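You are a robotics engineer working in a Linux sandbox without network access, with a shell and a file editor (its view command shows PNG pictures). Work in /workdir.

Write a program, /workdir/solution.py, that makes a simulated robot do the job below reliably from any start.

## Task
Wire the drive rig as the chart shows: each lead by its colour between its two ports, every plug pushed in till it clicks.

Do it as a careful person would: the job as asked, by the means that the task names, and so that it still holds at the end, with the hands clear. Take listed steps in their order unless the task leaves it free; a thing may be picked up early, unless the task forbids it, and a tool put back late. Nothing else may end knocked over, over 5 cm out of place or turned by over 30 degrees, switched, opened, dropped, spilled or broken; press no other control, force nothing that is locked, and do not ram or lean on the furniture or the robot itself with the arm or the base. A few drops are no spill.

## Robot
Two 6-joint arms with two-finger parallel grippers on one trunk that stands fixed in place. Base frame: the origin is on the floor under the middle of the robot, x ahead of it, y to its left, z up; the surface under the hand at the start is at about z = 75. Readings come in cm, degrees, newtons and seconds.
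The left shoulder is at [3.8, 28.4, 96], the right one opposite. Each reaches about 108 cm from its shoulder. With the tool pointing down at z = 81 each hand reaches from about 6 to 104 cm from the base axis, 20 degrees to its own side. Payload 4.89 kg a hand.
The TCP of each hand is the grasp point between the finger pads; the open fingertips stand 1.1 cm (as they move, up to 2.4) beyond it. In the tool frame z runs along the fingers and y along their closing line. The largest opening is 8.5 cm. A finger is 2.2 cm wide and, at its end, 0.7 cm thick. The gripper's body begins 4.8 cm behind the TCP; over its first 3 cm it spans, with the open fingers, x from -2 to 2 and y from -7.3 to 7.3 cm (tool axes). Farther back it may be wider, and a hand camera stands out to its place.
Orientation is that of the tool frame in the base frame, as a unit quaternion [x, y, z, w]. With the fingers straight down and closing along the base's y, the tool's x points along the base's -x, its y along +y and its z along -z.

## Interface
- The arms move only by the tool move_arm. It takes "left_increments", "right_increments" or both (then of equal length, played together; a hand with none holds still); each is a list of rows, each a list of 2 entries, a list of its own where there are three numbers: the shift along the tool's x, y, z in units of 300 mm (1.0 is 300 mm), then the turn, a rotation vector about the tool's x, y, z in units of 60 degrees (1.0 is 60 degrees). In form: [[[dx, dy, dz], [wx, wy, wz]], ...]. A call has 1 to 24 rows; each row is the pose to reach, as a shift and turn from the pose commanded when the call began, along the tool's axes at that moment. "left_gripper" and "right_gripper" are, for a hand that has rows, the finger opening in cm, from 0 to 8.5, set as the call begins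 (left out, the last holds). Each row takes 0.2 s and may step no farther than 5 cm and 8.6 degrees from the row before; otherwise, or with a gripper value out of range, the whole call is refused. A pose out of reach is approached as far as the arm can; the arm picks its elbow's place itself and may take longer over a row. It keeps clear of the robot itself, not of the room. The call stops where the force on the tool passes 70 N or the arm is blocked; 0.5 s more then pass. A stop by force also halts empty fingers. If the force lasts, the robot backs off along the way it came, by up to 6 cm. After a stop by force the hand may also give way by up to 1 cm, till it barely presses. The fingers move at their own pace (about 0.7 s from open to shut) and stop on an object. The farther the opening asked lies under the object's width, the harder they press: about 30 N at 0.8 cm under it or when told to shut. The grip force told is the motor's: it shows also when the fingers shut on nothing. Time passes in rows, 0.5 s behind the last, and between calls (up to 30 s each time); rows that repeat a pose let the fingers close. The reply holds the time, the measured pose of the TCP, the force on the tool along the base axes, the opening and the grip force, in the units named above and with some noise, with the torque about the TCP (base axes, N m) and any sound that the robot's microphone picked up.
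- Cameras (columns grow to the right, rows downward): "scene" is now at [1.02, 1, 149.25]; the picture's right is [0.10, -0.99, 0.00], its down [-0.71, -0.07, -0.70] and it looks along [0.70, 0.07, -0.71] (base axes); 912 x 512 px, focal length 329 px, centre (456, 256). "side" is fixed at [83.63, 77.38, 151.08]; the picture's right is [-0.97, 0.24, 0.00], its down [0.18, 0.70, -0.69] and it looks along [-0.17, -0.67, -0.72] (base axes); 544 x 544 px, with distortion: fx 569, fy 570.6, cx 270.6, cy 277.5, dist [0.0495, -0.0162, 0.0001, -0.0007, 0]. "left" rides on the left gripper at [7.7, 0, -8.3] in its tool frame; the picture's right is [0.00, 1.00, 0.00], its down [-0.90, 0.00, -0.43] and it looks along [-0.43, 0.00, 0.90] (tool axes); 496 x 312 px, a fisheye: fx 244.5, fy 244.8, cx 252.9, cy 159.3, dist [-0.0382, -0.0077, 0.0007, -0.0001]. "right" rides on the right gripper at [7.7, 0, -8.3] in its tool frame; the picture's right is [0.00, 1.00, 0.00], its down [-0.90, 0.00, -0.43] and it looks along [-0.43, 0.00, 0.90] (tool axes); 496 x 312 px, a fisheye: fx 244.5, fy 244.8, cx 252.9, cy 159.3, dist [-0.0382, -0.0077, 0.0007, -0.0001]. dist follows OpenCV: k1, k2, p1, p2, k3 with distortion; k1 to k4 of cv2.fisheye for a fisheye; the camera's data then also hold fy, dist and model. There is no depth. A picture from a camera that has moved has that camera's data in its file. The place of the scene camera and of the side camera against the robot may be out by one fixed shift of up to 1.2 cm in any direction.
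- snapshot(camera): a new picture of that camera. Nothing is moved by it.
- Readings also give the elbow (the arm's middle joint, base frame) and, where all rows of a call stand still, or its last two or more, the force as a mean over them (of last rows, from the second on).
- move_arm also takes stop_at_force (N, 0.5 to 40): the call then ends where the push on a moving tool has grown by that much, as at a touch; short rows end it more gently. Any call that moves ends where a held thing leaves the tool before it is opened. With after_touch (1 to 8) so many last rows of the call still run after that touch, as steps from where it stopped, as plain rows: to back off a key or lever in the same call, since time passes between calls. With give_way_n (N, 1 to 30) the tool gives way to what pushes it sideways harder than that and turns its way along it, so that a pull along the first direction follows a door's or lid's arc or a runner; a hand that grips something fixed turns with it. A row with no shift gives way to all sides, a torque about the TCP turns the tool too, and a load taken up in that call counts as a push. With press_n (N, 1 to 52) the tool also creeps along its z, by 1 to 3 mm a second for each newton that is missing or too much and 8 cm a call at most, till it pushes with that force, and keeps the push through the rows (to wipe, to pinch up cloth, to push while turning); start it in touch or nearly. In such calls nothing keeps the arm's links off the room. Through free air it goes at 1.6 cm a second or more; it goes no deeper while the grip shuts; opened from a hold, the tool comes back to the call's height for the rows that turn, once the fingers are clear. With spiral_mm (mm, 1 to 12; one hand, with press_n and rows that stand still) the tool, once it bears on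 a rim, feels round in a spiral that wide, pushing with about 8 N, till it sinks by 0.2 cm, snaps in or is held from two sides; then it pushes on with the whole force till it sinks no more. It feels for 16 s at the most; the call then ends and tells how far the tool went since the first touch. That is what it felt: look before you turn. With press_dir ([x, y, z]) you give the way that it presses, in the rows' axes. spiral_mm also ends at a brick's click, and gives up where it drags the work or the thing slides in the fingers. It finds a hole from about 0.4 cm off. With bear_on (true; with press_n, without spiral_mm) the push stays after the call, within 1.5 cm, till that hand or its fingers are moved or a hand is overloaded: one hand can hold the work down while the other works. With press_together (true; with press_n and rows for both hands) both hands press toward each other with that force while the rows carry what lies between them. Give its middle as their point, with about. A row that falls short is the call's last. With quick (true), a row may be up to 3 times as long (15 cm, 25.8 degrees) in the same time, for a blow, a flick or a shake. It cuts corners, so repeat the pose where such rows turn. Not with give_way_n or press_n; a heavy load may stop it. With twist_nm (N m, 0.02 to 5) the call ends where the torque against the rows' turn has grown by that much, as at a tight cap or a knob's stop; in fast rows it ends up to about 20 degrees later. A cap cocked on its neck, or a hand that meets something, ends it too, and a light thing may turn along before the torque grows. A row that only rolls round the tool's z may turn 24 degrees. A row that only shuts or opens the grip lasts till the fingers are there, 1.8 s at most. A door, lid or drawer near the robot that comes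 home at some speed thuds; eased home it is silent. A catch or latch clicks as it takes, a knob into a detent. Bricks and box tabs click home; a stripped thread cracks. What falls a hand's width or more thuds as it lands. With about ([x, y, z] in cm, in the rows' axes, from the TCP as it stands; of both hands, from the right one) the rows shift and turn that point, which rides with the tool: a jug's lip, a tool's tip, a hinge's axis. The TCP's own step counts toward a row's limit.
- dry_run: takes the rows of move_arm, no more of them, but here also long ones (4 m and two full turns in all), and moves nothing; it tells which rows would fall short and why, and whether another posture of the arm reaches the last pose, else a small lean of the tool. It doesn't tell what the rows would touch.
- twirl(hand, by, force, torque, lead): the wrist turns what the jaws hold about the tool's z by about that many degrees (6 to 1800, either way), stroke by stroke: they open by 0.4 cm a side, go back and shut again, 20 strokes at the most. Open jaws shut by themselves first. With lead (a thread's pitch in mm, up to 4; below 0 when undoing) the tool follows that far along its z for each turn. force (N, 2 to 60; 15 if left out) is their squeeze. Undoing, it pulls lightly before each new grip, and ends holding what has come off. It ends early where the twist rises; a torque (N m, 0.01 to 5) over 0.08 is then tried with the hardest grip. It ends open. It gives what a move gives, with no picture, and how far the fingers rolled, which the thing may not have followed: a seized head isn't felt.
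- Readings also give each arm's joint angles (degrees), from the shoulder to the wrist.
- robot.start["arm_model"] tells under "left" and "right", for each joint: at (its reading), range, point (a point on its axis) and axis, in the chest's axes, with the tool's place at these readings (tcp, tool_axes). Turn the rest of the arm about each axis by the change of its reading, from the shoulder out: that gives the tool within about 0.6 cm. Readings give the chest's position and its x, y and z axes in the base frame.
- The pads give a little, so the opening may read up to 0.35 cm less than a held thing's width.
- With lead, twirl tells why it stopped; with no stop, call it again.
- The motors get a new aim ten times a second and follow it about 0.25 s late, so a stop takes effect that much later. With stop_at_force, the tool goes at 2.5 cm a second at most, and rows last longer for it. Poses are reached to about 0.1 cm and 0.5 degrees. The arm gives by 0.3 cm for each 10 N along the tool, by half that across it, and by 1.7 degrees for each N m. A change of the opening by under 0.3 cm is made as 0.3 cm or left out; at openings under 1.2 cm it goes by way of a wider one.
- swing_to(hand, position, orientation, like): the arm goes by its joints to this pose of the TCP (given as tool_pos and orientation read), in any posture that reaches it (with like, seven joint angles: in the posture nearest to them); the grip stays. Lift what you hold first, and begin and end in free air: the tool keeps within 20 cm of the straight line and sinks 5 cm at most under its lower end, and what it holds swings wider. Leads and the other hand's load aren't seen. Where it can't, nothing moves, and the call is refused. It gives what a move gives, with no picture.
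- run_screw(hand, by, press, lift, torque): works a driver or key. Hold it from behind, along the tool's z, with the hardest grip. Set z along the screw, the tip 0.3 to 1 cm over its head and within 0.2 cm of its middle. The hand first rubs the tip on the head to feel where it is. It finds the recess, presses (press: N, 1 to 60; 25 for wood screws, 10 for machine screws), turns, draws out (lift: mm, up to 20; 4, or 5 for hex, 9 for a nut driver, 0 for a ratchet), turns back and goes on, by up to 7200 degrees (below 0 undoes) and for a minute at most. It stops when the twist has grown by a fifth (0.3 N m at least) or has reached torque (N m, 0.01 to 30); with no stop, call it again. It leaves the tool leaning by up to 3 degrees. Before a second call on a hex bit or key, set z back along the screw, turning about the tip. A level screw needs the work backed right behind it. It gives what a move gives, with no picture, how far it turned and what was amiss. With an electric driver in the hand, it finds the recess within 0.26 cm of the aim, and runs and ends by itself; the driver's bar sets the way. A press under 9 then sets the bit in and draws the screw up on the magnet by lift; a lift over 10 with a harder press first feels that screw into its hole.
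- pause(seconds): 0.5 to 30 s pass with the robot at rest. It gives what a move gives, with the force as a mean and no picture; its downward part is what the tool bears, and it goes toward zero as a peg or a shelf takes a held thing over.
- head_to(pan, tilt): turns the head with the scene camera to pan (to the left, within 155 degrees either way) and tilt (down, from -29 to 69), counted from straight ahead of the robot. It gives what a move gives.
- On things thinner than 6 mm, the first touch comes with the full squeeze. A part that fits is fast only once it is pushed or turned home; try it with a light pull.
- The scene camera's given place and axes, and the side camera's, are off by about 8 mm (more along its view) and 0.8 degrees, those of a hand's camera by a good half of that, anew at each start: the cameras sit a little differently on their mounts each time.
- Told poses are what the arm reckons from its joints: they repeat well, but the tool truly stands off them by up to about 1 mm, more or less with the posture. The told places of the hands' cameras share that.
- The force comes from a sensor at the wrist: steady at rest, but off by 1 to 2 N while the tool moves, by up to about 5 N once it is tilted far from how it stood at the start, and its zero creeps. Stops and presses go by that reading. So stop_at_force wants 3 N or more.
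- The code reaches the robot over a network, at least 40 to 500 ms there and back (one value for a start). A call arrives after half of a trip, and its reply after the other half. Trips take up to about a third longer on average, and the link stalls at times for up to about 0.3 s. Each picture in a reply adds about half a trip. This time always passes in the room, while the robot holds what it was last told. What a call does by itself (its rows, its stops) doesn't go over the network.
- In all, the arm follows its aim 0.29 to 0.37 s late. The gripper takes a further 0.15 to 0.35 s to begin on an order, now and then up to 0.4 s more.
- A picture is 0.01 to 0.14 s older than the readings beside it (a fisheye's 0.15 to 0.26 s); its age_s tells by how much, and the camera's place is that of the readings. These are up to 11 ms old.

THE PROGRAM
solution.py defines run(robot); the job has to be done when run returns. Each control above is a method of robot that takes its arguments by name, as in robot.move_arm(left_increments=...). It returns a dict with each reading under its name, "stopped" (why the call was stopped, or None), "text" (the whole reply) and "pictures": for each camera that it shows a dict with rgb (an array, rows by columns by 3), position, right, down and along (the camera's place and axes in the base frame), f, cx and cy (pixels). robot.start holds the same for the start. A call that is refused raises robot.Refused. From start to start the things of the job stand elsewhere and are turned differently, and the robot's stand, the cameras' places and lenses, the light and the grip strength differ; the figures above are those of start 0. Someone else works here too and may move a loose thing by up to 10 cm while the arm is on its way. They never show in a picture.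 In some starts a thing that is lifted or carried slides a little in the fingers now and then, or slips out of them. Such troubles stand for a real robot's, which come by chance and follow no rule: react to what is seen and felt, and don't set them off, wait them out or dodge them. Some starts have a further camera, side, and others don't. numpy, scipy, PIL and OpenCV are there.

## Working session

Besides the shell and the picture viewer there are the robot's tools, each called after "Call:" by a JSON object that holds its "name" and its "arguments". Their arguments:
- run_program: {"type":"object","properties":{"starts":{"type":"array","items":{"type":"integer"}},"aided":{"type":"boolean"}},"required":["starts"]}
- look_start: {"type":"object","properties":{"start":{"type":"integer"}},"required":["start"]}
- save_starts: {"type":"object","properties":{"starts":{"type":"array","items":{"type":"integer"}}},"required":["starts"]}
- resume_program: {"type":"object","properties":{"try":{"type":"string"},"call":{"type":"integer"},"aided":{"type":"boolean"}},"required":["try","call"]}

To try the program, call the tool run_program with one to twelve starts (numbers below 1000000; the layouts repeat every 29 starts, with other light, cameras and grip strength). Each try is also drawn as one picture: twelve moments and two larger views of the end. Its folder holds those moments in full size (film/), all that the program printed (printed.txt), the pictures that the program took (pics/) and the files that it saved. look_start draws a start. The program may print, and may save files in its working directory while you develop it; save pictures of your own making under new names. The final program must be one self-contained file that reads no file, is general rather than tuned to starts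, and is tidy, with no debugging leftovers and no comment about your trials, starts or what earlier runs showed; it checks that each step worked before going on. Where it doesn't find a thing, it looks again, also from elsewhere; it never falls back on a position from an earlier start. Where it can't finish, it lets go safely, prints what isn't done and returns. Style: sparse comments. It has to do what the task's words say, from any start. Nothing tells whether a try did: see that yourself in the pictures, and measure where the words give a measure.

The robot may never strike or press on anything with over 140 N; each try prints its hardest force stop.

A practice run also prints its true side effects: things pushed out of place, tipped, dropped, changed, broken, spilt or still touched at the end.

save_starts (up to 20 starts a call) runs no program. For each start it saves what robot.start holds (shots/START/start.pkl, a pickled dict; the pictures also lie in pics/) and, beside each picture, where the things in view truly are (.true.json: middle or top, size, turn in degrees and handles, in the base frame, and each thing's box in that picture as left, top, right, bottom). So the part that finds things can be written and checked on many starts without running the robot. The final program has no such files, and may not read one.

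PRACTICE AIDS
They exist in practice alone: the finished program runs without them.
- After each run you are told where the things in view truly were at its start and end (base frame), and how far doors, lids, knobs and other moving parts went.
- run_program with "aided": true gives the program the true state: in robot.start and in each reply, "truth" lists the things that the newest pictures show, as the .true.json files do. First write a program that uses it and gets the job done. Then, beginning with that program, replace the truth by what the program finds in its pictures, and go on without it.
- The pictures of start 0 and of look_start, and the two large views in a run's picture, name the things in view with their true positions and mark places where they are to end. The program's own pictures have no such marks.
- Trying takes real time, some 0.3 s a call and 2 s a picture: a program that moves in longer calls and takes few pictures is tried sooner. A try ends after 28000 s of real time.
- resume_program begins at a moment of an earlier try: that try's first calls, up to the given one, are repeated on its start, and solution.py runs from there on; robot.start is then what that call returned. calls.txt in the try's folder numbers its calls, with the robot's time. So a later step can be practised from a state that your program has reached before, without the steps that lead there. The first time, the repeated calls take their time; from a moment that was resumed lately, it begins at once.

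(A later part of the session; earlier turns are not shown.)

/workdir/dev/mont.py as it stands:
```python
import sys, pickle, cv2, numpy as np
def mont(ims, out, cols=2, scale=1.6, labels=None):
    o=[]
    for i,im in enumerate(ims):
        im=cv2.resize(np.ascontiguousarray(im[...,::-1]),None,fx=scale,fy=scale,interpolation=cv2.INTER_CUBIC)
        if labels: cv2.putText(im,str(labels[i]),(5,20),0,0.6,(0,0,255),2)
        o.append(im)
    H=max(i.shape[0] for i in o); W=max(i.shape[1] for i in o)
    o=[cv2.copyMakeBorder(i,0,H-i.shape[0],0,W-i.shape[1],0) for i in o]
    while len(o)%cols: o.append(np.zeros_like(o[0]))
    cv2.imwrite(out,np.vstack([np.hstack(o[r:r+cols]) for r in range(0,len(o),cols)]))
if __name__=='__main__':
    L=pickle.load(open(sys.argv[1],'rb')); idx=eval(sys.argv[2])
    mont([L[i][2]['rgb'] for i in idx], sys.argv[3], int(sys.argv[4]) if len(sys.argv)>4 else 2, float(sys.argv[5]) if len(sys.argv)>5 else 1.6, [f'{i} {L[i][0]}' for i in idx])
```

Call:
{"name": "run_program", "arguments": {"starts": [0], "aided": true}}

```text
start 0: the program ran to its end; ended at 159 s after 105 calls; force stops 0; side effects: none; picture: runs/004_start0/film.png
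truly, at the start (base frame, cm): red lead middle [75.4, 27.8, 75.3]; red plug middle [78.5, 44.0, 75.7], turned -11.0 degrees; red plug middle [72.4, 11.7, 75.7], turned 169.0 degrees; yellow lead middle [61.3, -15.4, 75.3]; yellow plug middle [66.0, 0.3, 75.7], turned -17.0 degrees; yellow plug middle [56.5, -31.2, 75.7], turned 163.0 degrees; green lead middle [63.7, 29.8, 75.3]; green plug middle [68.7, 45.4, 75.7], turned -18.0 degrees; green plug middle [58.6, 14.2, 75.7], turned 162.0 degrees; blue lead middle [80.8, -23.1, 75.3]; blue plug middle [77.0, -6.9, 75.7], turned 12.0 degrees; blue plug middle [84.5, -39.3, 75.7], turned -167.0 degrees; white lead middle [76.3, -15.7, 75.3]; white plug middle [79.6, 0.6, 75.7], turned -9.0 degrees; white plug middle [72.8, -31.9, 75.7], turned 168.0 degrees
truly, at the end (base frame, cm): red lead middle [76.0, 28.0, 77.3]; red plug middle [83.6, 37.5, 78.7], turned -90.0 degrees; red plug middle [83.6, 18.5, 78.6], turned -90.0 degrees; yellow lead middle [61.3, -15.4, 75.3]; yellow plug middle [66.0, 0.3, 75.7], turned -17.0 degrees; yellow plug middle [56.5, -31.2, 75.7], turned 163.0 degrees; green lead middle [63.7, 29.8, 75.3]; green plug middle [68.7, 45.4, 75.7], turned -18.0 degrees; green plug middle [58.6, 14.2, 75.7], turned 162.0 degrees; blue lead middle [75.3, -6.8, 76.2]; blue plug middle [82.3, 4.4, 75.7], turned -66.0 degrees; blue plug middle [83.8, -15.5, 78.7], turned -90.0 degrees; white lead middle [76.2, -15.7, 75.2]; white plug middle [79.4, 0.5, 75.7], turned -13.0 degrees; white plug middle [72.8, -32.0, 75.7], turned 168.0 degrees
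58, 0.04] w 1.48 29.8 None [] []
[{'name': 'blue plug', 'centre': [82.5, 3.8, 78.3], 'size': [1.5, 1.4, 5.0], 'yaw': -89.0, 'tilt': 93, 'foot_top_z': [77.5, 79.1]}, {'name': 'blue plug', 'centre': [78.5, -22.3, 75.7], 'size': [1.5, 1.4, 5.0], 'yaw': -155.0, 'tilt': 89, 'foot_top_z': [75.0, 76.4]}]
relax 118.1 [82.98, 3.74, 80.26] F [-0.3, -0.2, -0.6] T [0.02, -0.03, 0.0] w 1.48 29.2 None [] []
open 119.6 [82.97, 3.74, 80.26] F [0.3, -0.3, -0.2] T [0.04, 0.05, 0.01] w 3.0 0.1 None [] []
== blue {'name': 'blue plug', 'centre': [78.5, -22.3, 75.7], 'size': [1.5, 1.4, 5.0], 'yaw': -156.0, 'tilt': 89, 'foot_top_z': [75.0, 76.5]} -66.0
down 130.7 [78.32, -21.91, 77.51] F [-0.1, 0.0, 0.7] T [-0.02, 0.01, 0.01] w 3.48 0.4 None [] []
grip 133.3 [78.25, -21.91, 77.51] F [-0.2, 0.0, 0.2] T [0.02, -0.01, 0.0] w 1.48 29.8 None [] []
lift 135.0 [78.34, -21.91, 83.95] F [-0.4, -0.1, -0.8] T [0.01, -0.06, 0.0] w 1.48 30.1 None [] []
over 137.6 [78.95, -15.38, 83.92] F [-0.5, -0.3, -0.2] T [0.04, -0.09, -0.01] w 1.52 29.9 None [] []
front 139.4 [81.43, -15.34, 80.39] F [-0.4, -0.3, -0.1] T [0.05, -0.05, 0.01] w 1.52 29.8 None [] []
  touch 141.8 [82.04, -15.36, 80.37] F [-0.8, -0.1, -0.1] T [0.01, -0.08, 0.01] w 1.52 30.0 stopped in row 4 (right hand): the force on the tool changed by as much as was asked; the commanded pose now lies on the row's line, as far along as the tool got ["stopped in row 4 (right hand): the force on the tool changed by as much as was asked; the commanded pose now lies on the row's line, as far along as the tool got"] []
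  spiral 149.5 [83.62, -15.57, 80.43] F [-2.1, -0.4, 1.9] T [-0.02, -0.08, 0.0] w 1.48 29.7 stopped in row 4 (right hand): it sank and bears again, or is held from two sides; the commanded pose is now the measured one ['the right tool went since the first touch: [1.57, -0.21, 0.05]', 'heard: snap', 'stopped in row 4 (right hand): it sank and bears again, or is held from two sides; the commanded pose is now the measured one'] ['the right tool went since the first touch', 'heard']
[{'name': 'blue plug', 'centre': [82.3, 4.4, 75.7], 'size': [1.5, 1.4, 5.0], 'yaw': -66.0, 'tilt': 90, 'foot_top_z': [75.0, 76.4]}, {'name': 'blue plug', 'centre': [83.8, -15.5, 78.7], 'size': [1.5, 1.4, 5.0], 'yaw': -90.0, 'tilt': 88, 'foot_top_z': [77.9, 79.4]}]
relax 151.3 [83.62, -15.56, 80.43] F [-0.6, -0.2, 2.9] T [0.0, -0.19, 0.0] w 1.48 29.6 None [] []
open 153.0 [83.62, -15.56, 80.43] F [-0.6, 0.2, 0.1] T [-0.03, -0.08, 0.01] w 3.0 0.1 None [] []
```

```bash
cd /workdir; cut -c1-330 runs/004_start0/printed.txt | sed 's/the commanded pose[^]]*//' | head -75; python3 -c "
import pickle
L=pickle.load(open('runs/004_start0/log.pkl','rb')); print([(i,l[0],l[1]) for i,l in enumerate(L)])"; python3 dev/mont.py runs/004_start0/log.pkl "[1,2,3,5,17,18]" v/a.png
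```

```text
== red {'name': 'red plug', 'centre': [72.4, 11.7, 75.7], 'size': [1.5, 1.4, 4.6], 'yaw': 169.0, 'tilt': 90, 'foot_top_z': [75.0, 76.4]} -101.0
down 8.7 [72.49, 12.02, 77.55] F [0.0, -0.1, 0.4] T [0.0, 0.01, 0.0] w 3.55 0.2 None [] []
grip 10.5 [72.49, 12.02, 77.55] F [0.1, 0.0, 0.3] T [-0.02, 0.01, 0.0] w 1.48 30.0 None [] []
lift 12.1 [72.46, 12.02, 84.04] F [0.3, 0.1, -0.6] T [-0.02, 0.05, -0.01] w 1.48 30.1 None [] []
over 15.8 [79.3, 18.6, 83.97] F [-0.2, 0.0, -0.5] T [-0.01, -0.04, -0.01] w 1.52 29.8 None [] []
front 17.6 [81.8, 18.6, 80.42] F [0.3, 0.0, -0.5] T [-0.01, 0.03, 0.0] w 1.52 30.1 None [] []
  push -0.2 19.8 [82.11, 18.62, 80.42] F [-0.2, 0.1, -0.6] T [-0.03, -0.03, 0.0] w 1.52 29.9 None [] []
  push 0.0 21.2 [82.26, 18.63, 80.45] F [-0.2, 0.2, -0.2] T [-0.05, -0.03, -0.01] w 1.52 30.3 None [] []
  push 0.2 22.7 [82.47, 18.65, 80.45] F [-1.1, 0.5, -0.7] T [-0.07, -0.02, 0.0] w 1.52 29.5 None [] []
  push 0.4 24.1 [82.58, 18.64, 80.45] F [-2.7, 0.0, -0.6] T [-0.08, 0.05, -0.01] w 1.52 30.4 None [] []
  push 0.6 25.5 [82.74, 18.57, 80.44] F [-4.1, -0.7, 0.1] T [-0.04, 0.07, -0.03] w 1.52 29.7 None [] []
  push 0.8 27.0 [82.84, 18.56, 80.45] F [-8.1, 0.0, 0.6] T [-0.04, 0.12, -0.01] w 1.52 29.8 None [] []
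  push 1.0 28.4 [83.02, 18.56, 80.45] F [-8.8, -0.4, 0.2] T [0.0, 0.17, -0.01] w 1.52 30.0 None [] []
  push 1.2 29.9 [83.27, 18.57, 80.45] F [-8.7, -0.4, 0.7] T [-0.01, 0.16, -0.01] w 1.48 30.3 None ['heard: snap'] ['heard']
  push 1.4 31.3 [83.35, 18.56, 80.44] F [-11.4, 0.0, 1.5] T [-0.05, 0.06, -0.01] w 1.48 29.4 None [] []
  push 1.6 32.7 [83.35, 18.56, 80.44] F [-17.2, 0.2, 2.7] T [-0.02, 0.05, -0.02] w 1.48 29.7 None [] []
  push 1.8 34.2 [83.37, 18.56, 80.45] F [-23.4, 0.3, 3.7] T [0.01, 0.15, -0.02] w 1.48 29.9 None [] []
  push 2.0 35.6 [83.41, 18.57, 80.43] F [-29.0, 2.8, 4.7] T [0.02, 0.36, -0.02] w 1.48 29.8 None [] []
  push 2.2 37.1 [83.48, 18.58, 80.43] F [-31.5, 2.6, 5.2] T [0.07, 0.66, 0.01] w 1.48 30.1 None [] []
  push 2.4 38.6 [83.63, 18.54, 80.41] F [-33.7, 2.7, 4.7] T [0.01, 0.64, 0.02] w 1.48 29.9 None [] []
[{'name': 'red plug', 'centre': [78.6, 43.8, 75.7], 'size': [1.5, 1.4, 4.6], 'yaw': -25.0, 'tilt': 90, 'foot_top_z': [75.0, 76.4]}, {'name': 'red plug', 'centre': [83.6, 18.5, 78.6], 'size': [1.5, 1.4, 4.6], 'yaw': -90.0, 'tilt': 90, 'foot_top_z': [77.9, 79.3]}]
relax 40.4 [83.57, 18.56, 80.34] F [-1.3, -0.3, -1.2] T [-0.01, 0.12, -0.03] w 1.48 29.4 None [] []
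open 41.9 [83.6, 18.56, 80.39] F [-0.2, 0.0, -0.3] T [-0.02, -0.03, -0.01] w 3.0 0.1 None [] []
== red {'name': 'red plug', 'centre': [78.6, 43.8, 75.7], 'size': [1.5, 1.4, 4.6], 'yaw': -25.0, 'tilt': 90, 'foot_top_z': [75.0, 76.4]} 65.0
down 53.0 [78.4, 43.58, 77.61] F [-0.1, -0.2, 0.5] T [0.02, -0.01, 0.0] w 3.48 0.2 None [] []
grip 55.0 [78.41, 43.59, 77.62] F [0.3, 0.1, 0.2] T [-0.03, 0.03, 0.0] w 1.48 30.0 None [] []
lift 57.5 [78.49, 43.59, 83.96] F [-0.1, 0.1, -0.1] T [-0.03, 0.0, -0.02] w 1.48 29.7 None [] []
over 60.1 [79.28, 37.6, 84.01] F [0.3, 0.3, -0.6] T [-0.06, 0.06, -0.01] w 1.52 29.6 None [] []
front 61.9 [81.8, 37.54, 80.41] F [-0.1, 0.1, 0.0] T [-0.04, -0.02, 0.0] w 1.52 30.2 None [] []
  touch 64.4 [82.56, 37.57, 80.43] F [-0.1, 0.2, -0.2] T [-0.04, 0.04, -0.01] w 1.52 29.6 stopped in row 5 (left hand): the force on the tool changed by as much as was asked; 
  spiral 71.8 [83.54, 37.52, 80.63] F [-3.4, -0.7, 2.5] T [-0.06, 0.05, 0.0] w 1.48 29.9 stopped in row 4 (left hand): it sank and bears again, or is held from two sides; ]', 'heard: snap', 'stopped in row 4 (left hand): it s
[{'name': 'red plug', 'centre': [83.6, 37.5, 78.7], 'size': [1.5, 1.4, 4.6], 'yaw': -90.0, 'tilt': 86, 'foot_top_z': [77.9, 79.6]}, {'name': 'red plug', 'centre': [83.6, 18.5, 78.6], 'size': [1.5, 1.4, 4.6], 'yaw': -90.0, 'tilt': 91, 'foot_top_z': [77.8, 79.3]}]
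relax 73.6 [83.54, 37.52, 80.63] F [-3.5, -0.6, 2.5] T [-0.07, 0.02, 0.0] w 1.48 29.5 None [] []
open 75.5 [83.53, 37.53, 80.63] F [0.1, 0.4, -0.1] T [-0.07, 0.04, 0.01] w 3.0 0.0 None [] []
== blue {'name': 'blue plug', 'centre': [77.0, -6.9, 75.7], 'size': [1.5, 1.4, 5.0], 'yaw': 12.0, 'tilt': 88, 'foot_top_z': [75.0, 76.5]} 102.0
down 86.7 [76.94, -7.11, 77.59] F [-0.7, -0.3, 2.8] T [0.02, -0.06, 0.02] w 3.55 0.0 None [] []
grip 88.5 [76.96, -7.09, 77.73] F [1.1, 0.6, 4.5] T [0.04, -0.08, -0.02] w 1.52 29.9 None [] []
lift 90.1 [76.97, -7.16, 83.98] F [-0.1, -0.3, -0.4] T [0.04, -0.01, -0.01] w 1.52 30.3 None [] []
over 93.7 [78.88, 3.57, 83.99] F [-0.1, -0.1, -0.2] T [0.0, -0.03, 0.0] w 1.52 29.6 None [] []
front 95.6 [81.4, 3.58, 80.44] F [-0.6, 0.0, 0.2] T [-0.01, -0.08, 0.01] w 1.52 29.9 None [] []
  push -0.2 97.8 [81.7, 3.62, 80.43] F [-0.3, 0.0, 0.0] T [-0.01, -0.04, 0.01] w 1.52 29.8 None [] []
  push 0.0 99.2 [81.9, 3.63, 80.44] F [-0.3, -0.2, -0.3] T [0.01, -0.04, 0.02] w 1.52 29.2 None [] []
  push 0.2 100.6 [82.07, 3.65, 80.45] F [-0.1, 0.2, -0.6] T [-0.04, -0.01, 0.0] w 1.52 29.8 None [] []
  push 0.4 102.1 [82.28, 3.65, 80.47] F [-0.2, -0.1, 0.1] T [0.01, -0.03, 0.01] w 1.52 30.0 None [] []
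  push 0.6 103.5 [82.42, 3.63, 80.4] F [-3.0, 0.6, 0.3] T [0.01, -0.02, 0.04] w 1.52 29.9 None [] []
  push 0.8 104.9 [82.44, 3.64, 80.41] F [-10.0, -2.1, 0.8] T [-0.08, 0.13, -0.02] w 1.52 29.2 None [] []
  push 1.0 106.3 [82.44, 3.65, 80.42] F [-13.6, -3.0, 1.7] T [-0.09, 0.12, -0.02] w 1.52 29.6 None [] []
  push 1.2 107.8 [82.44, 3.66, 80.42] F [-19.1, -2.4, 2.5] T [-0.05, 0.33, 0.02] w 1.48 29.7 None [] []
  push 1.4 109.2 [82.45, 3.67, 80.43] F [-25.6, -4.7, 4.0] T [-0.06, 0.38, -0.01] w 1.48 30.1 None [] []
  push 1.6 110.6 [82.49, 3.69, 80.43] F [-31.0, -6.0, 4.8] T [-0.1, 0.41, -0.03] w 1.48 29.9 None [] []
  push 1.8 112.0 [82.63, 3.68, 80.34] F [-33.0, -5.1, 3.5] T [-0.1, 0.55, 0.02] w 1.48 29.2 None [] []
  push 2.0 113.5 [82.99, 3.67, 80.23] F [-27.5, -5.4, 1.2] T [-0.05, 0.42, 0.01] w 1.48 29.9 None [] []
  push 2.2 114.9 [83.0, 3.67, 80.24] F [-33.3, -5.3, 2.2] T [-0.04, 0.58, 0.03] w 1.48 29.8 None [] []
  push 2.4 116.3 [83.17, 3.71, 80.24] F [-34.1, -5.3, 1.2] T [-0.09, 0.58, 0.04] w 1.48 29.8 None [] []
[{'name': 'blue plug', 'centre': [82.5, 3.8, 78.3], 'size': [1.5, 1.4, 5.0], 'yaw': -89.0, 'tilt': 93, 'foot_top_z': [77.5, 79.1]}, {'name': 'blue plug', 'centre': [78.5, -22.3, 75.7], 'size': [1.5, 1.4, 5.0], 'yaw': -155.0, 'tilt': 89, 'foot_top_z': [75.0, 76.4]}]
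relax 118.1 [82.98, 3.74, 80.26] F [-0.3, -0.2, -0.6] T [0.02, -0.03, 0.0] w 1.48 29.2 None [] []
open 119.6 [82.97, 3.74, 80.26] F [0.3, -0.3, -0.2] T [0.04, 0.05, 0.01] w 3.0 0.1 None [] []
== blue {'name': 'blue plug', 'centre': [78.5, -22.3, 75.7], 'size': [1.5, 1.4, 5.0], 'yaw': -156.0, 'tilt': 89, 'foot_top_z': [75.0, 76.5]} -66.0
down 130.7 [78.32, -21.91, 77.51] F [-0.1, 0.0, 0.7] T [-0.02, 0.01, 0.01] w 3.48 0.4 None [] []
grip 133.3 [78.25, -21.91, 77.51] F [-0.2, 0.0, 0.2] T [0.02, -0.01, 0.0] w 1.48 29.8 None [] []
lift 135.0 [78.34, -21.91, 83.95] F [-0.4, -0.1, -0.8] T [0.01, -0.06, 0.0] w 1.48 30.1 None [] []
over 137.6 [78.95, -15.38, 83.92] F [-0.5, -0.3, -0.2] T [0.04, -0.09, -0.01] w 1.52 29.9 None [] []
front 139.4 [81.43, -15.34, 80.39] F [-0.4, -0.3, -0.1] T [0.05, -0.05, 0.01] w 1.52 29.8 None [] []
  touch 141.8 [82.04, -15.36, 80.37] F [-0.8, -0.1, -0.1] T [0.01, -0.08, 0.01] w 1.52 30.0 stopped in row 4 (right hand): the force on the tool changed by as much as was asked; 
  spiral 149.5 [83.62, -15.57, 80.43] F [-2.1, -0.4, 1.9] T [-0.02, -0.08, 0.0] w 1.48 29.7 stopped in row 4 (right hand): it sank and bears again, or is held from two sides; ]', 'heard: snap', 'stopped in row 4 (right hand)
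[{'name': 'blue plug', 'centre': [82.3, 4.4, 75.7], 'size': [1.5, 1.4, 5.0], 'yaw': -66.0, 'tilt': 90, 'foot_top_z': [75.0, 76.4]}, {'name': 'blue plug', 'centre': [83.8, -15.5, 78.7], 'size': [1.5, 1.4, 5.0], 'yaw': -90.0, 'tilt': 88, 'foot_top_z': [77.9, 79.4]}]
relax 151.3 [83.62, -15.56, 80.43] F [-0.6, -0.2, 2.9] T [0.0, -0.19, 0.0] w 1.48 29.6 None [] []
open 153.0 [83.62, -15.56, 80.43] F [-0.6, 0.2, 0.1] T [-0.03, -0.08, 0.01] w 3.0 0.1 None [] []
[(0, '', 'scene'), (1, 'red pre', 'left'), (2, 'red grip', 'left'), (3, 'red front', 'left'), (4, 'red front', 'side'), (5, 'red in', 'left'), (6, 'red open', 'left'), (7, '', 'scene'), (8, 'red pre', 'left'), (9, 'red grip', 'left'), (10, 'red front', 'left'), (11, 'red front', 'side'), (12, 'red touch', 'left'), (13, 'red in', 'left'), (14, 'red open', 'left'), (15, '', 'scene'), (16, 'blue pre', 'right'), (17, 'blue grip', 'right'), (18, 'blue front', 'right'), (19, 'blue front', 'side'), (20, 'blue in', 'right'), (21, 'blue open', 'right'), (22, '', 'scene'), (23, 'blue pre', 'right'), (24, 'blue grip', 'right'), (25, 'blue front', 'right'), (26, 'blue front', 'side'), (27, 'blue touch', 'right'), (28, 'blue in', 'right'), (29, 'blue open', 'right'), (30, '', 'scene'), (31, '', 'side')]
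```

View /workdir/runs/004_start0/film.png

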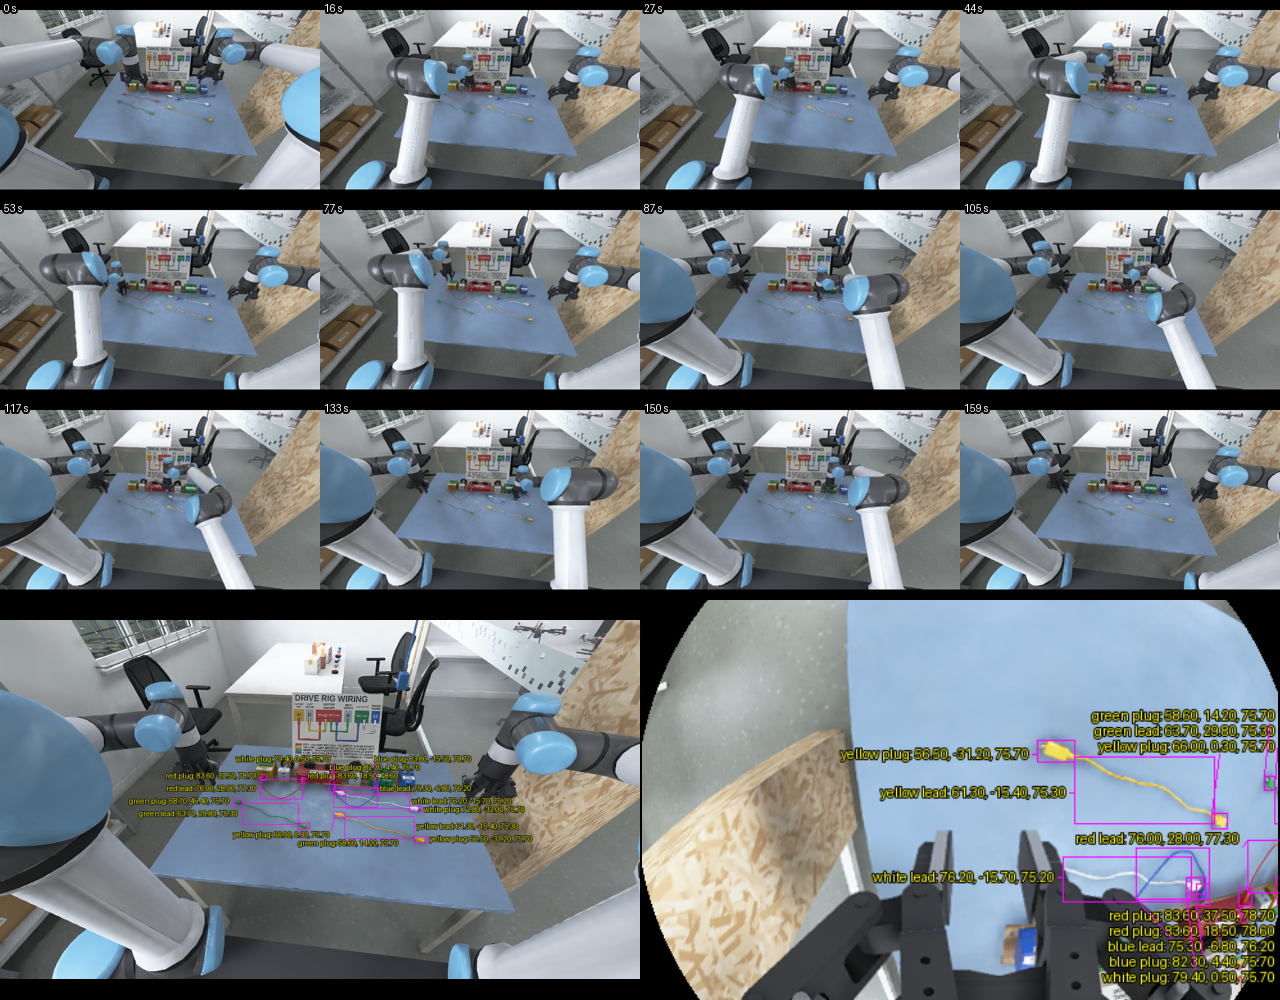

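View /workdir/v/a.png

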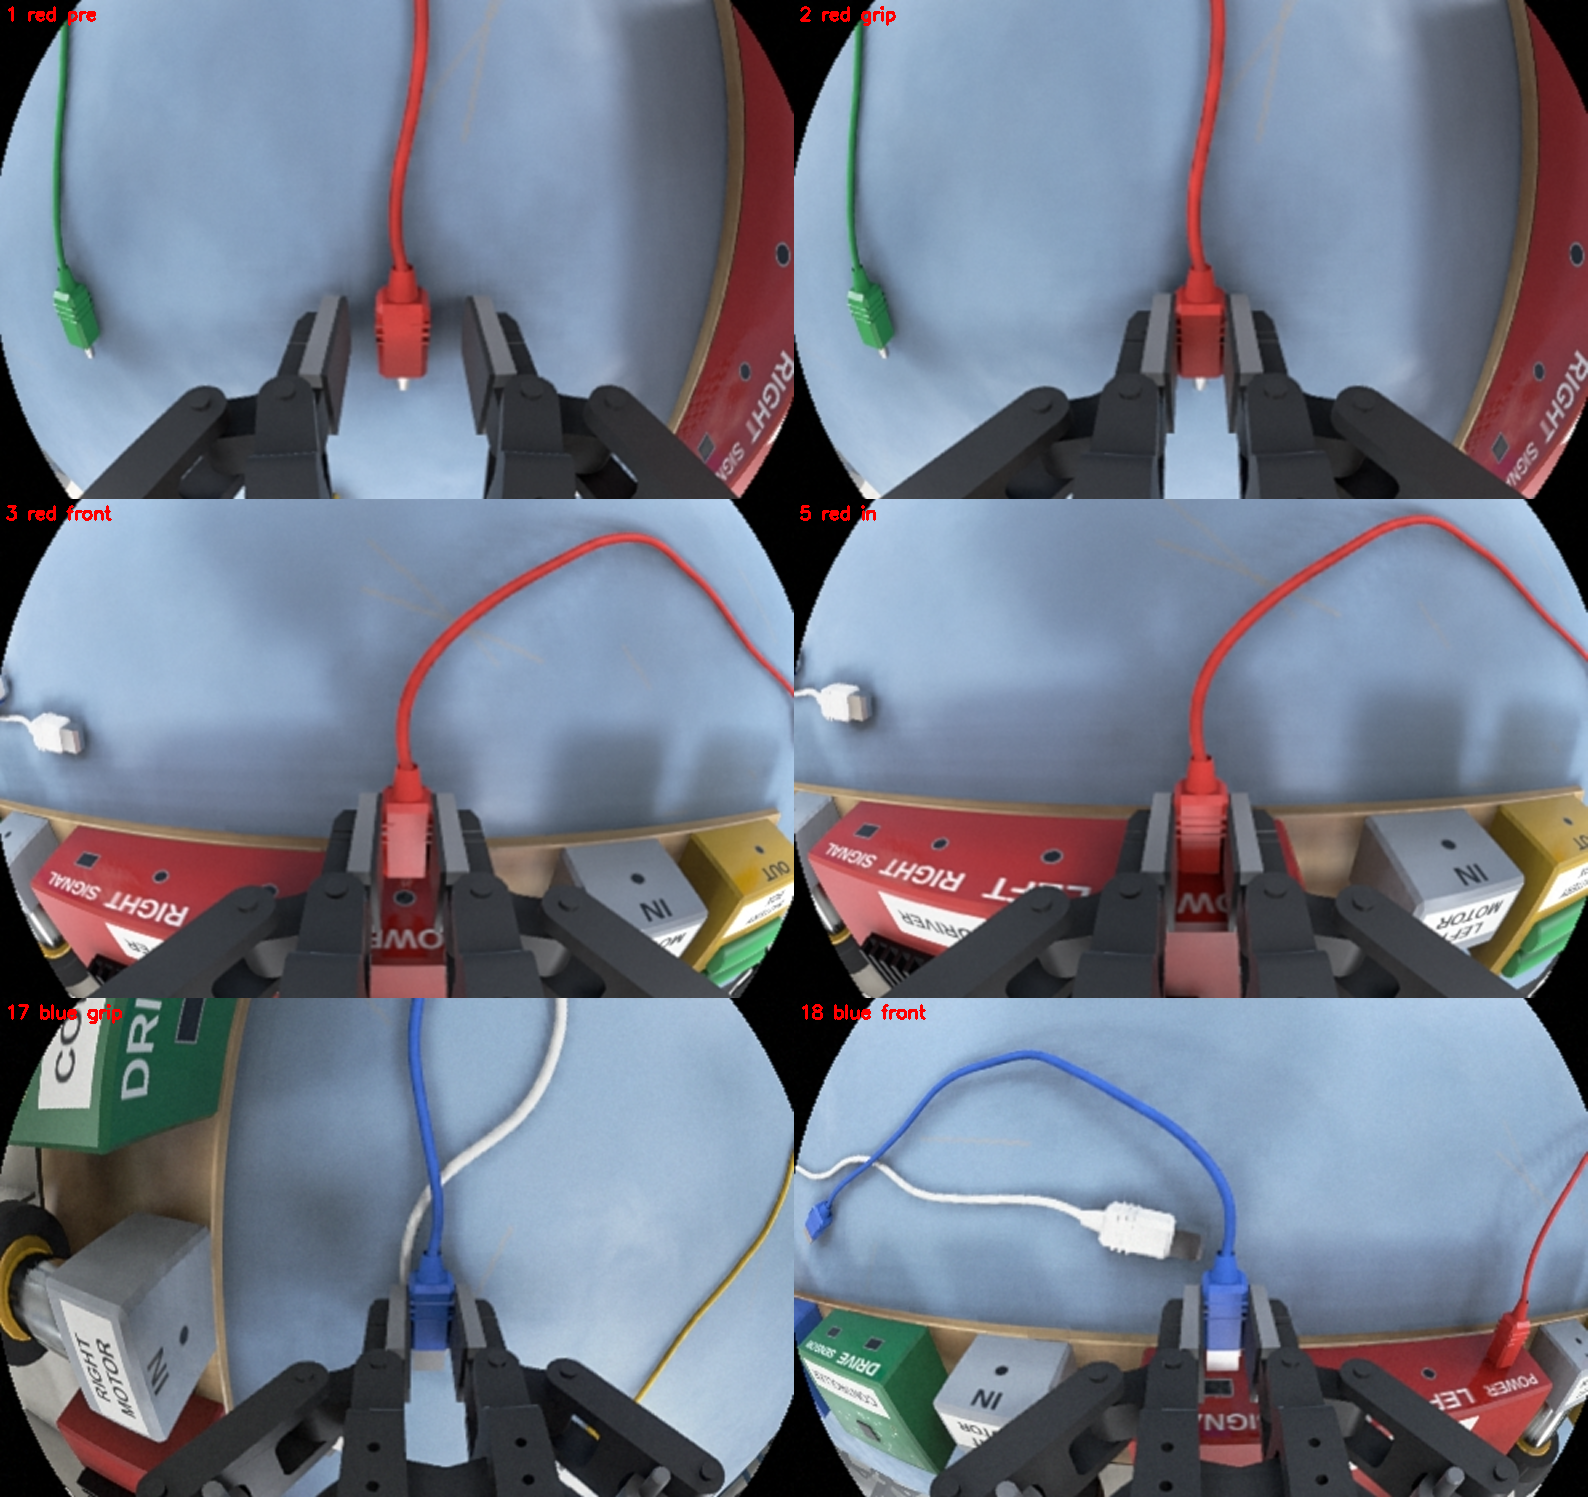

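```bash
cd /workdir; cat > dev/rig.py <<'EOF'
import numpy as np, cv2
from scipy.optimize import least_squares
from scipy.spatial.transform import Rotation as Rot

TABLE = 75.0
# Rig frame: origin on the table under the middle of the port row, x into the boxes, y to the left.
PORT_Y = np.array([33.75, 24.25, 14.75, 9.75, 4.75, -0.25, -9.75, -19.25, -24.25, -33.75])
PORT_Z = 3.6
SQUARE = (5, 7, 8, 9)
BOXES = (('yellow', 33.75, 4.2), (None, 24.25, 2.75), ('red', 7.25, 10.6), (None, -9.75, 2.75),
         ('green', -21.75, 5.4), ('blue', -33.75, 2.9))
BOX_TOP = 6.5

def rot_z(a):
    return Rot.from_euler('z', a, degrees=True).as_matrix()

class View:
    """A picture with its camera; mount corrects the told place (cm) and axes (degrees)."""
    def __init__(self, pic, mount=np.zeros(6)):
        self.pic = pic
        self.rgb = pic['rgb']
        axes = np.array([pic['right'], pic['down'], pic['along']], float).T
        self.at = np.array(pic['position'], float) + axes @ mount[:3]
        self.axes = axes @ Rot.from_rotvec(mount[3:], degrees=True).as_matrix()

    def project(self, points):
        pic = self.pic
        q = (np.asarray(points, float) - self.at) @ self.axes
        if pic.get('model') == 'fisheye':
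            r = np.maximum(np.hypot(q[..., 0], q[..., 1]), 1e-9)
            t = np.arctan2(r, q[..., 2])
            s = t * np.polyval([*pic['dist'][::-1], 1], np.minimum(t, 1.6) ** 2) / r
        else:
            s = 1 / np.maximum(q[..., 2], 1e-3)
        return np.stack([pic['cx'] + pic['f'] * q[..., 0] * s,
                         pic['cy'] + pic.get('fy', pic['f']) * q[..., 1] * s], -1)

    def sample(self, image, points):
        uv = self.project(points).astype(np.float32)
        return cv2.remap(image, uv[..., 0], uv[..., 1], cv2.INTER_LINEAR)

class Rig:
    def __init__(self, x, y, z, yaw):
        self.origin, self.yaw, self.axes = np.array([x, y, z], float), yaw, rot_z(yaw)
    def world(self, p):
        return np.asarray(p, float) @ self.axes.T + self.origin
    def local(self, p):
        return (np.asarray(p, float) - self.origin) @ self.axes
    def port(self, k):
        return self.world([0, PORT_Y[k], PORT_Z])

def tints(rgb):
    c = cv2.GaussianBlur(rgb.astype(np.float32), (0, 0), 1.0)
    r, g, b = np.moveaxis(c / (c.sum(-1, keepdims=True) + 30), -1, 0)
    raw = {'red': r - np.maximum(g, b) - 0.05, 'green': g - np.maximum(r, b),
           'blue': b - np.maximum(r, g) - 0.1, 'yellow': np.minimum(r, g) - b - 0.08}
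    return {k: np.clip(v / 0.12, 0, 1) for k, v in raw.items()}

def rough_rig(view):
    """The pose at which the four coloured boxes best cover their colours, and its score."""
    tint = tints(view.rgb)
    def scores(poses):
        total = np.zeros(len(poses))
        c, s = np.cos(np.radians(poses[:, 2:])), np.sin(np.radians(poses[:, 2:]))
        for colour, y, half in BOXES:
            if colour is None:
                continue
            inside = [(0, y + half * k, z) for k in (-0.8, 0, 0.8) for z in (1.8, 3.0, 4.3)]
            outside = [(0, y + (half + 1.8) * k, 2.5) for k in (-1, 1)] + [(-0.8, y + half * k, 0.2) for k in (-0.6, 0.6)]
            p = np.array(inside + outside)
            w = np.r_[np.full(len(inside), 1 / len(inside)), np.full(len(outside), -1 / len(outside))]
            pts = np.stack([poses[:, :1] + c * p[:, 0] - s * p[:, 1], poses[:, 1:2] + s * p[:, 0] + c * p[:, 1],
                            TABLE + p[:, 2] + 0 * c], -1)
            total += view.sample(tint[colour], pts) @ w
        return total
    best = np.array([82.0, 0, 0])
    for span, step in (((26, 30, 24), (2, 2, 3)), ((3, 3, 4), (0.3, 0.3, 0.5))):
        grid = np.stack(np.meshgrid(*[np.arange(-a, a + b / 2, b) for a, b in zip(span, step)]), -1).reshape(-1, 3) + best
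        score = scores(grid)
        near = score > score.max() - 0.1
        best = grid[near].mean(0) if step[0] < 1 else grid[score.argmax()]
    return Rig(best[0], best[1], TABLE, best[2]), score.max() / 4

FACE_PX = 0.04
def port_template(square):
    half = np.array([1.0, 0.8] if square else [0.65, 0.65])
    y, z = np.meshgrid(*[np.arange(-round(h / FACE_PX), round(h / FACE_PX) + 1) * FACE_PX for h in half])
    edge = np.maximum(abs(y) - 0.64, abs(z) - 0.44) if square else np.hypot(y, z) - 0.29
    return np.clip(edge / 0.12 + 0.5, 0, 1).astype(np.float32)

def port_response(view, rig, k, reach, depth=0.0):
    """How like port k the rig's face looks at offsets of up to reach from its expected place."""
    template = port_template(k in SQUARE)
    n = round(reach / FACE_PX)
    y, z = np.meshgrid(*[(np.arange(m + 2 * n) - (m - 1) / 2 - n) * FACE_PX for m in template.shape[::-1]])
    points = rig.world(np.stack([depth + 0 * y, PORT_Y[k] + y, PORT_Z + z], -1))
    patch = view.sample(view.rgb.max(-1).astype(np.float32), points)
    response = cv2.matchTemplate(patch, template, cv2.TM_CCOEFF_NORMED)
    return np.where(cv2.matchTemplate((patch < 8).astype(np.float32), template * 0 + 1, cv2.TM_CCORR) > 3, 0, response)

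def peak(response):
    i, j = np.unravel_index(response.argmax(), response.shape)
    if not (0 < i < response.shape[0] - 1 and 0 < j < response.shape[1] - 1):
        return np.zeros(2), 0.0
    def vertex(a, b, c):
        return 0.5 * (a - c) / min(a - 2 * b + c, -1e-9)
    at = np.array([j + vertex(*response[i, j - 1:j + 2]), i + vertex(*response[i - 1:i + 2, j])])
    return (at - (np.array(response.shape[::-1]) - 1) / 2) * FACE_PX, response[i, j]

def ports_in_view(view, rig):
    out = []
    for k in range(len(PORT_Y)):
        d = rig.local(view.at) - [0, PORT_Y[k], PORT_Z]
        u, v = view.project(rig.port(k))
        if np.linalg.norm(d) < 32 and -d[0] > 0.5 * np.linalg.norm(d) and 10 < u < view.rgb.shape[1] - 10 and 10 < v < view.rgb.shape[0] - 10:
            out.append(k)
    return out

def find_ports(view, rig, reach):
    """Pixels of the ports, matched first as one row and then one by one."""
    ks = ports_in_view(view, rig)
    if not ks:
        return {}
    best = (-1, rig)
    for depth in np.arange(-reach, reach + 0.1, 0.5):
        total = sum(np.clip(cv2.dilate(port_response(view, rig, k, reach, depth), np.ones((5, 5))), 0, 1) ** 3 for k in ks)
        shift, score = peak(cv2.GaussianBlur(total, (0, 0), 2))
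        if score > best[0]:
            best = (score, Rig(*rig.world([depth, *shift]), rig.yaw))
    found = {}
    for k in ks:
        shift, score = peak(port_response(view, best[1], k, 0.5))
        if score > 0.75:
            found[k] = view.project(best[1].world([0, PORT_Y[k] + shift[0], PORT_Z + shift[1]]))
    return found

def adjust(sights, rig, mounts):
    """Fits the rig's pose and both cameras' mounts to the seen ports."""
    def unpack(x):
        return Rig(*x[:4]), {'left': x[4:10], 'right': x[10:16]}
    def residual(x):
        r, m = unpack(x)
        parts = [(View(pic, m[hand]).project([r.port(k) for k in found]) - list(found.values())).ravel()
                 for hand, pic, found in sights if found]
        return np.r_[np.concatenate(parts) / 0.5, x[4:] / 0.6, (x[2] - TABLE) / 1.0]
    fit = least_squares(residual, np.r_[rig.origin, rig.yaw, mounts['left'], mounts['right']], loss='soft_l1', f_scale=1.5)
    return *unpack(fit.x), 0.5 * np.median(abs(fit.fun))
EOF
cat > dev/t3.py <<'EOF'
import sys, pickle, time; sys.path.insert(0,'dev')
from rig import *
np.set_printoptions(precision=2,suppress=True,linewidth=150)
for s in range(29):
    d=pickle.load(open(f'shots/{s}/start.pkl','rb')); t=time.time()
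    r,sc=rough_rig(View(d['pictures']['scene'])); print(s,r.origin,round(r.yaw,1),round(sc,2),round(time.time()-t,2))
L=pickle.load(open('runs/003_start0/log.pkl','rb'))
rig,_=rough_rig(View(L[-1][2])); print(rig.origin,rig.yaw)
m={'left':np.zeros(6),'right':np.zeros(6)}
for reach in (3.0,0.5,0.5):
    t=time.time()
    S=[(l[1],l[2],find_ports(View(l[2],m[l[1]]),rig,reach)) for l in L[:-1]]
    print([list(s[2]) for s in S])
    rig,m,e=adjust(S,rig,m); print(rig.origin,rig.yaw,m,e,time.time()-t)
for h,p,f in S:
    if f: print(h,{k:(View(p,m[h]).project(rig.port(k))-v).round(1).tolist() for k,v in f.items()})
EOF
python3 dev/t3.py
```

```text
0 [84.64  3.07 75.  ] -0.3 0.94 0.08
1 [91.89 -0.09 75.  ] 0.9 0.76 0.05
2 [82.65  9.02 75.  ] 0.0 0.86 0.05
3 [81.71 -9.99 75.  ] 0.2 0.89 0.05
4 [88.81 -4.33 75.  ] 0.5 0.9 0.05
5 [80.37  9.06 75.  ] 0.6 0.9 0.05
6 [81.36 -5.4  75.  ] 0.5 0.98 0.05
7 [90.06 10.57 75.  ] 1.0 0.92 0.05
8 [92.59  3.58 75.  ] -0.2 0.81 0.06
9 [ 87.21 -11.75  75.  ] 1.8 0.86 0.05
10 [85.02  4.07 75.  ] -0.1 0.91 0.05
11 [87.18  3.7  75.  ] -0.2 0.96 0.05
12 [92.66 -2.14 75.  ] -1.9 0.9 0.05
13 [86.16 -2.48 75.  ] -0.2 0.83 0.05
14 [84.01 -5.96 75.  ] 0.2 0.82 0.05
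15 [91.13  3.66 75.  ] 1.3 0.93 0.06
16 [86.11  4.24 75.  ] -0.3 0.95 0.05
17 [80.91 -6.79 75.  ] 0.7 0.85 0.05
18 [91.65  5.14 75.  ] 0.8 0.89 0.05
19 [89.18  3.55 75.  ] -0.8 0.91 0.06
20 [85.7   4.66 75.  ] -1.2 0.9 0.05
21 [86.9   4.83 75.  ] -0.1 0.95 0.05
22 [ 88.35 -11.41  75.  ] -0.5 0.8 0.05
23 [89.45 -0.6  75.  ] 0.5 0.9 0.05
24 [81.64  7.92 75.  ] -0.4 0.92 0.05
25 [87.35  9.14 75.  ] 0.9 0.95 0.05
26 [88.06  1.62 75.  ] 0.3 0.87 0.05
27 [85.61 -1.57 75.  ] -0.4 0.89 0.05
28 [79.1  -2.16 75.  ] 0.2 0.94 0.05
[84.55  3.15 75.  ] -0.2894736842105263
[[2, 3, 4], [], [0, 1, 2, 3], [0, 1, 2, 3, 4], [0, 2, 3, 5], [0, 2, 4, 5], [1, 3, 4, 5, 6], [1, 3, 4, 5, 6, 7], [9], [], [], [9], [9], [6, 7, 9], [5, 7, 8], [4, 5, 7, 8, 9], [6, 8], [2, 3, 4, 6, 7, 8]]
[84.88  3.85 74.91] 0.15370910857190884 {'left': array([-0.13,  0.45,  0.87,  0.27,  0.33, -0.16]), 'right': array([-0.48, -0.05, -0.92, -1.39, -0.74, -0.47])} 0.20405763529981868 6.386905908584595
[[2, 3, 4], [], [0, 1, 2, 3], [0, 1, 2, 3, 4], [0, 2, 3, 5], [0, 2, 4, 5, 6], [1, 3, 4, 5, 6], [1, 3, 4, 5, 6, 7], [9], [], [], [9], [6, 9], [6, 7, 9], [5, 7, 8], [4, 5, 7, 8, 9], [6, 8], [2, 3, 4, 6, 7, 8, 9]]
[84.88  3.84 74.91] 0.15045917678973467 {'left': array([-0.14,  0.46,  0.87,  0.3 ,  0.32, -0.15]), 'right': array([-0.47, -0.02, -0.92, -1.31, -0.79, -0.47])} 0.20830320540687808 1.5412218570709229
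[[2, 3, 4], [], [0, 1, 2, 3], [0, 1, 2, 3, 4], [0, 2, 3, 5], [0, 2, 4, 5, 6], [1, 3, 4, 5, 6], [1, 3, 4, 5, 6, 7], [9], [], [], [9], [6, 9], [6, 7, 9], [5, 7, 8], [4, 5, 7, 8, 9], [6, 8], [2, 3, 4, 6, 7, 8, 9]]
[84.88  3.84 74.91] 0.15021361279700438 {'left': array([-0.14,  0.46,  0.87,  0.29,  0.32, -0.15]), 'right': array([-0.47, -0.03, -0.92, -1.32, -0.79, -0.47])} 0.20882887251519833 1.432971477508545
left {2: [-0.1, 0.2], 3: [0.1, -0.1], 4: [0.5, -0.1]}
left {0: [0.8, -0.4], 1: [0.7, -0.2], 2: [0.7, 0.2], 3: [0.2, 0.0]}
left {0: [0.5, 0.5], 1: [0.4, 0.6], 2: [0.2, 0.4], 3: [0.1, 0.5], 4: [0.0, 0.4]}
left {0: [0.1, 0.3], 2: [-0.1, 0.1], 3: [-0.1, -0.1], 5: [0.1, -0.1]}
left {0: [0.1, -0.4], 2: [0.2, -0.4], 4: [-0.1, -0.3], 5: [-0.0, -0.3], 6: [-0.1, -0.2]}
left {1: [-0.2, 0.3], 3: [-0.6, -0.0], 4: [-0.9, -0.1], 5: [-0.9, -0.2], 6: [-0.5, -0.3]}
left {1: [-0.2, -0.0], 3: [-0.2, -0.0], 4: [-0.1, -0.0], 5: [-0.2, 0.1], 6: [-0.2, 0.0], 7: [-0.1, 0.0]}
right {9: [-0.2, -0.3]}
right {9: [-0.2, -2.2]}
right {6: [-1.0, -0.3], 9: [0.3, -0.2]}
right {6: [-0.1, 0.2], 7: [-0.4, 0.2], 9: [-0.1, 0.3]}
right {5: [-0.5, -0.4], 7: [0.3, 0.1], 8: [0.6, 0.3]}
right {4: [0.1, 0.1], 5: [0.0, 0.1], 7: [-0.4, -0.1], 8: [-0.4, 0.0], 9: [-0.2, 0.1]}
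right {6: [0.1, -0.5], 8: [0.5, 0.0]}
right {2: [0.7, 0.2], 3: [0.7, 0.1], 4: [0.7, 0.2], 6: [0.0, 0.2], 7: [-0.1, 0.2], 8: [-0.2, 0.0], 9: [-0.0, 0.1]}
```

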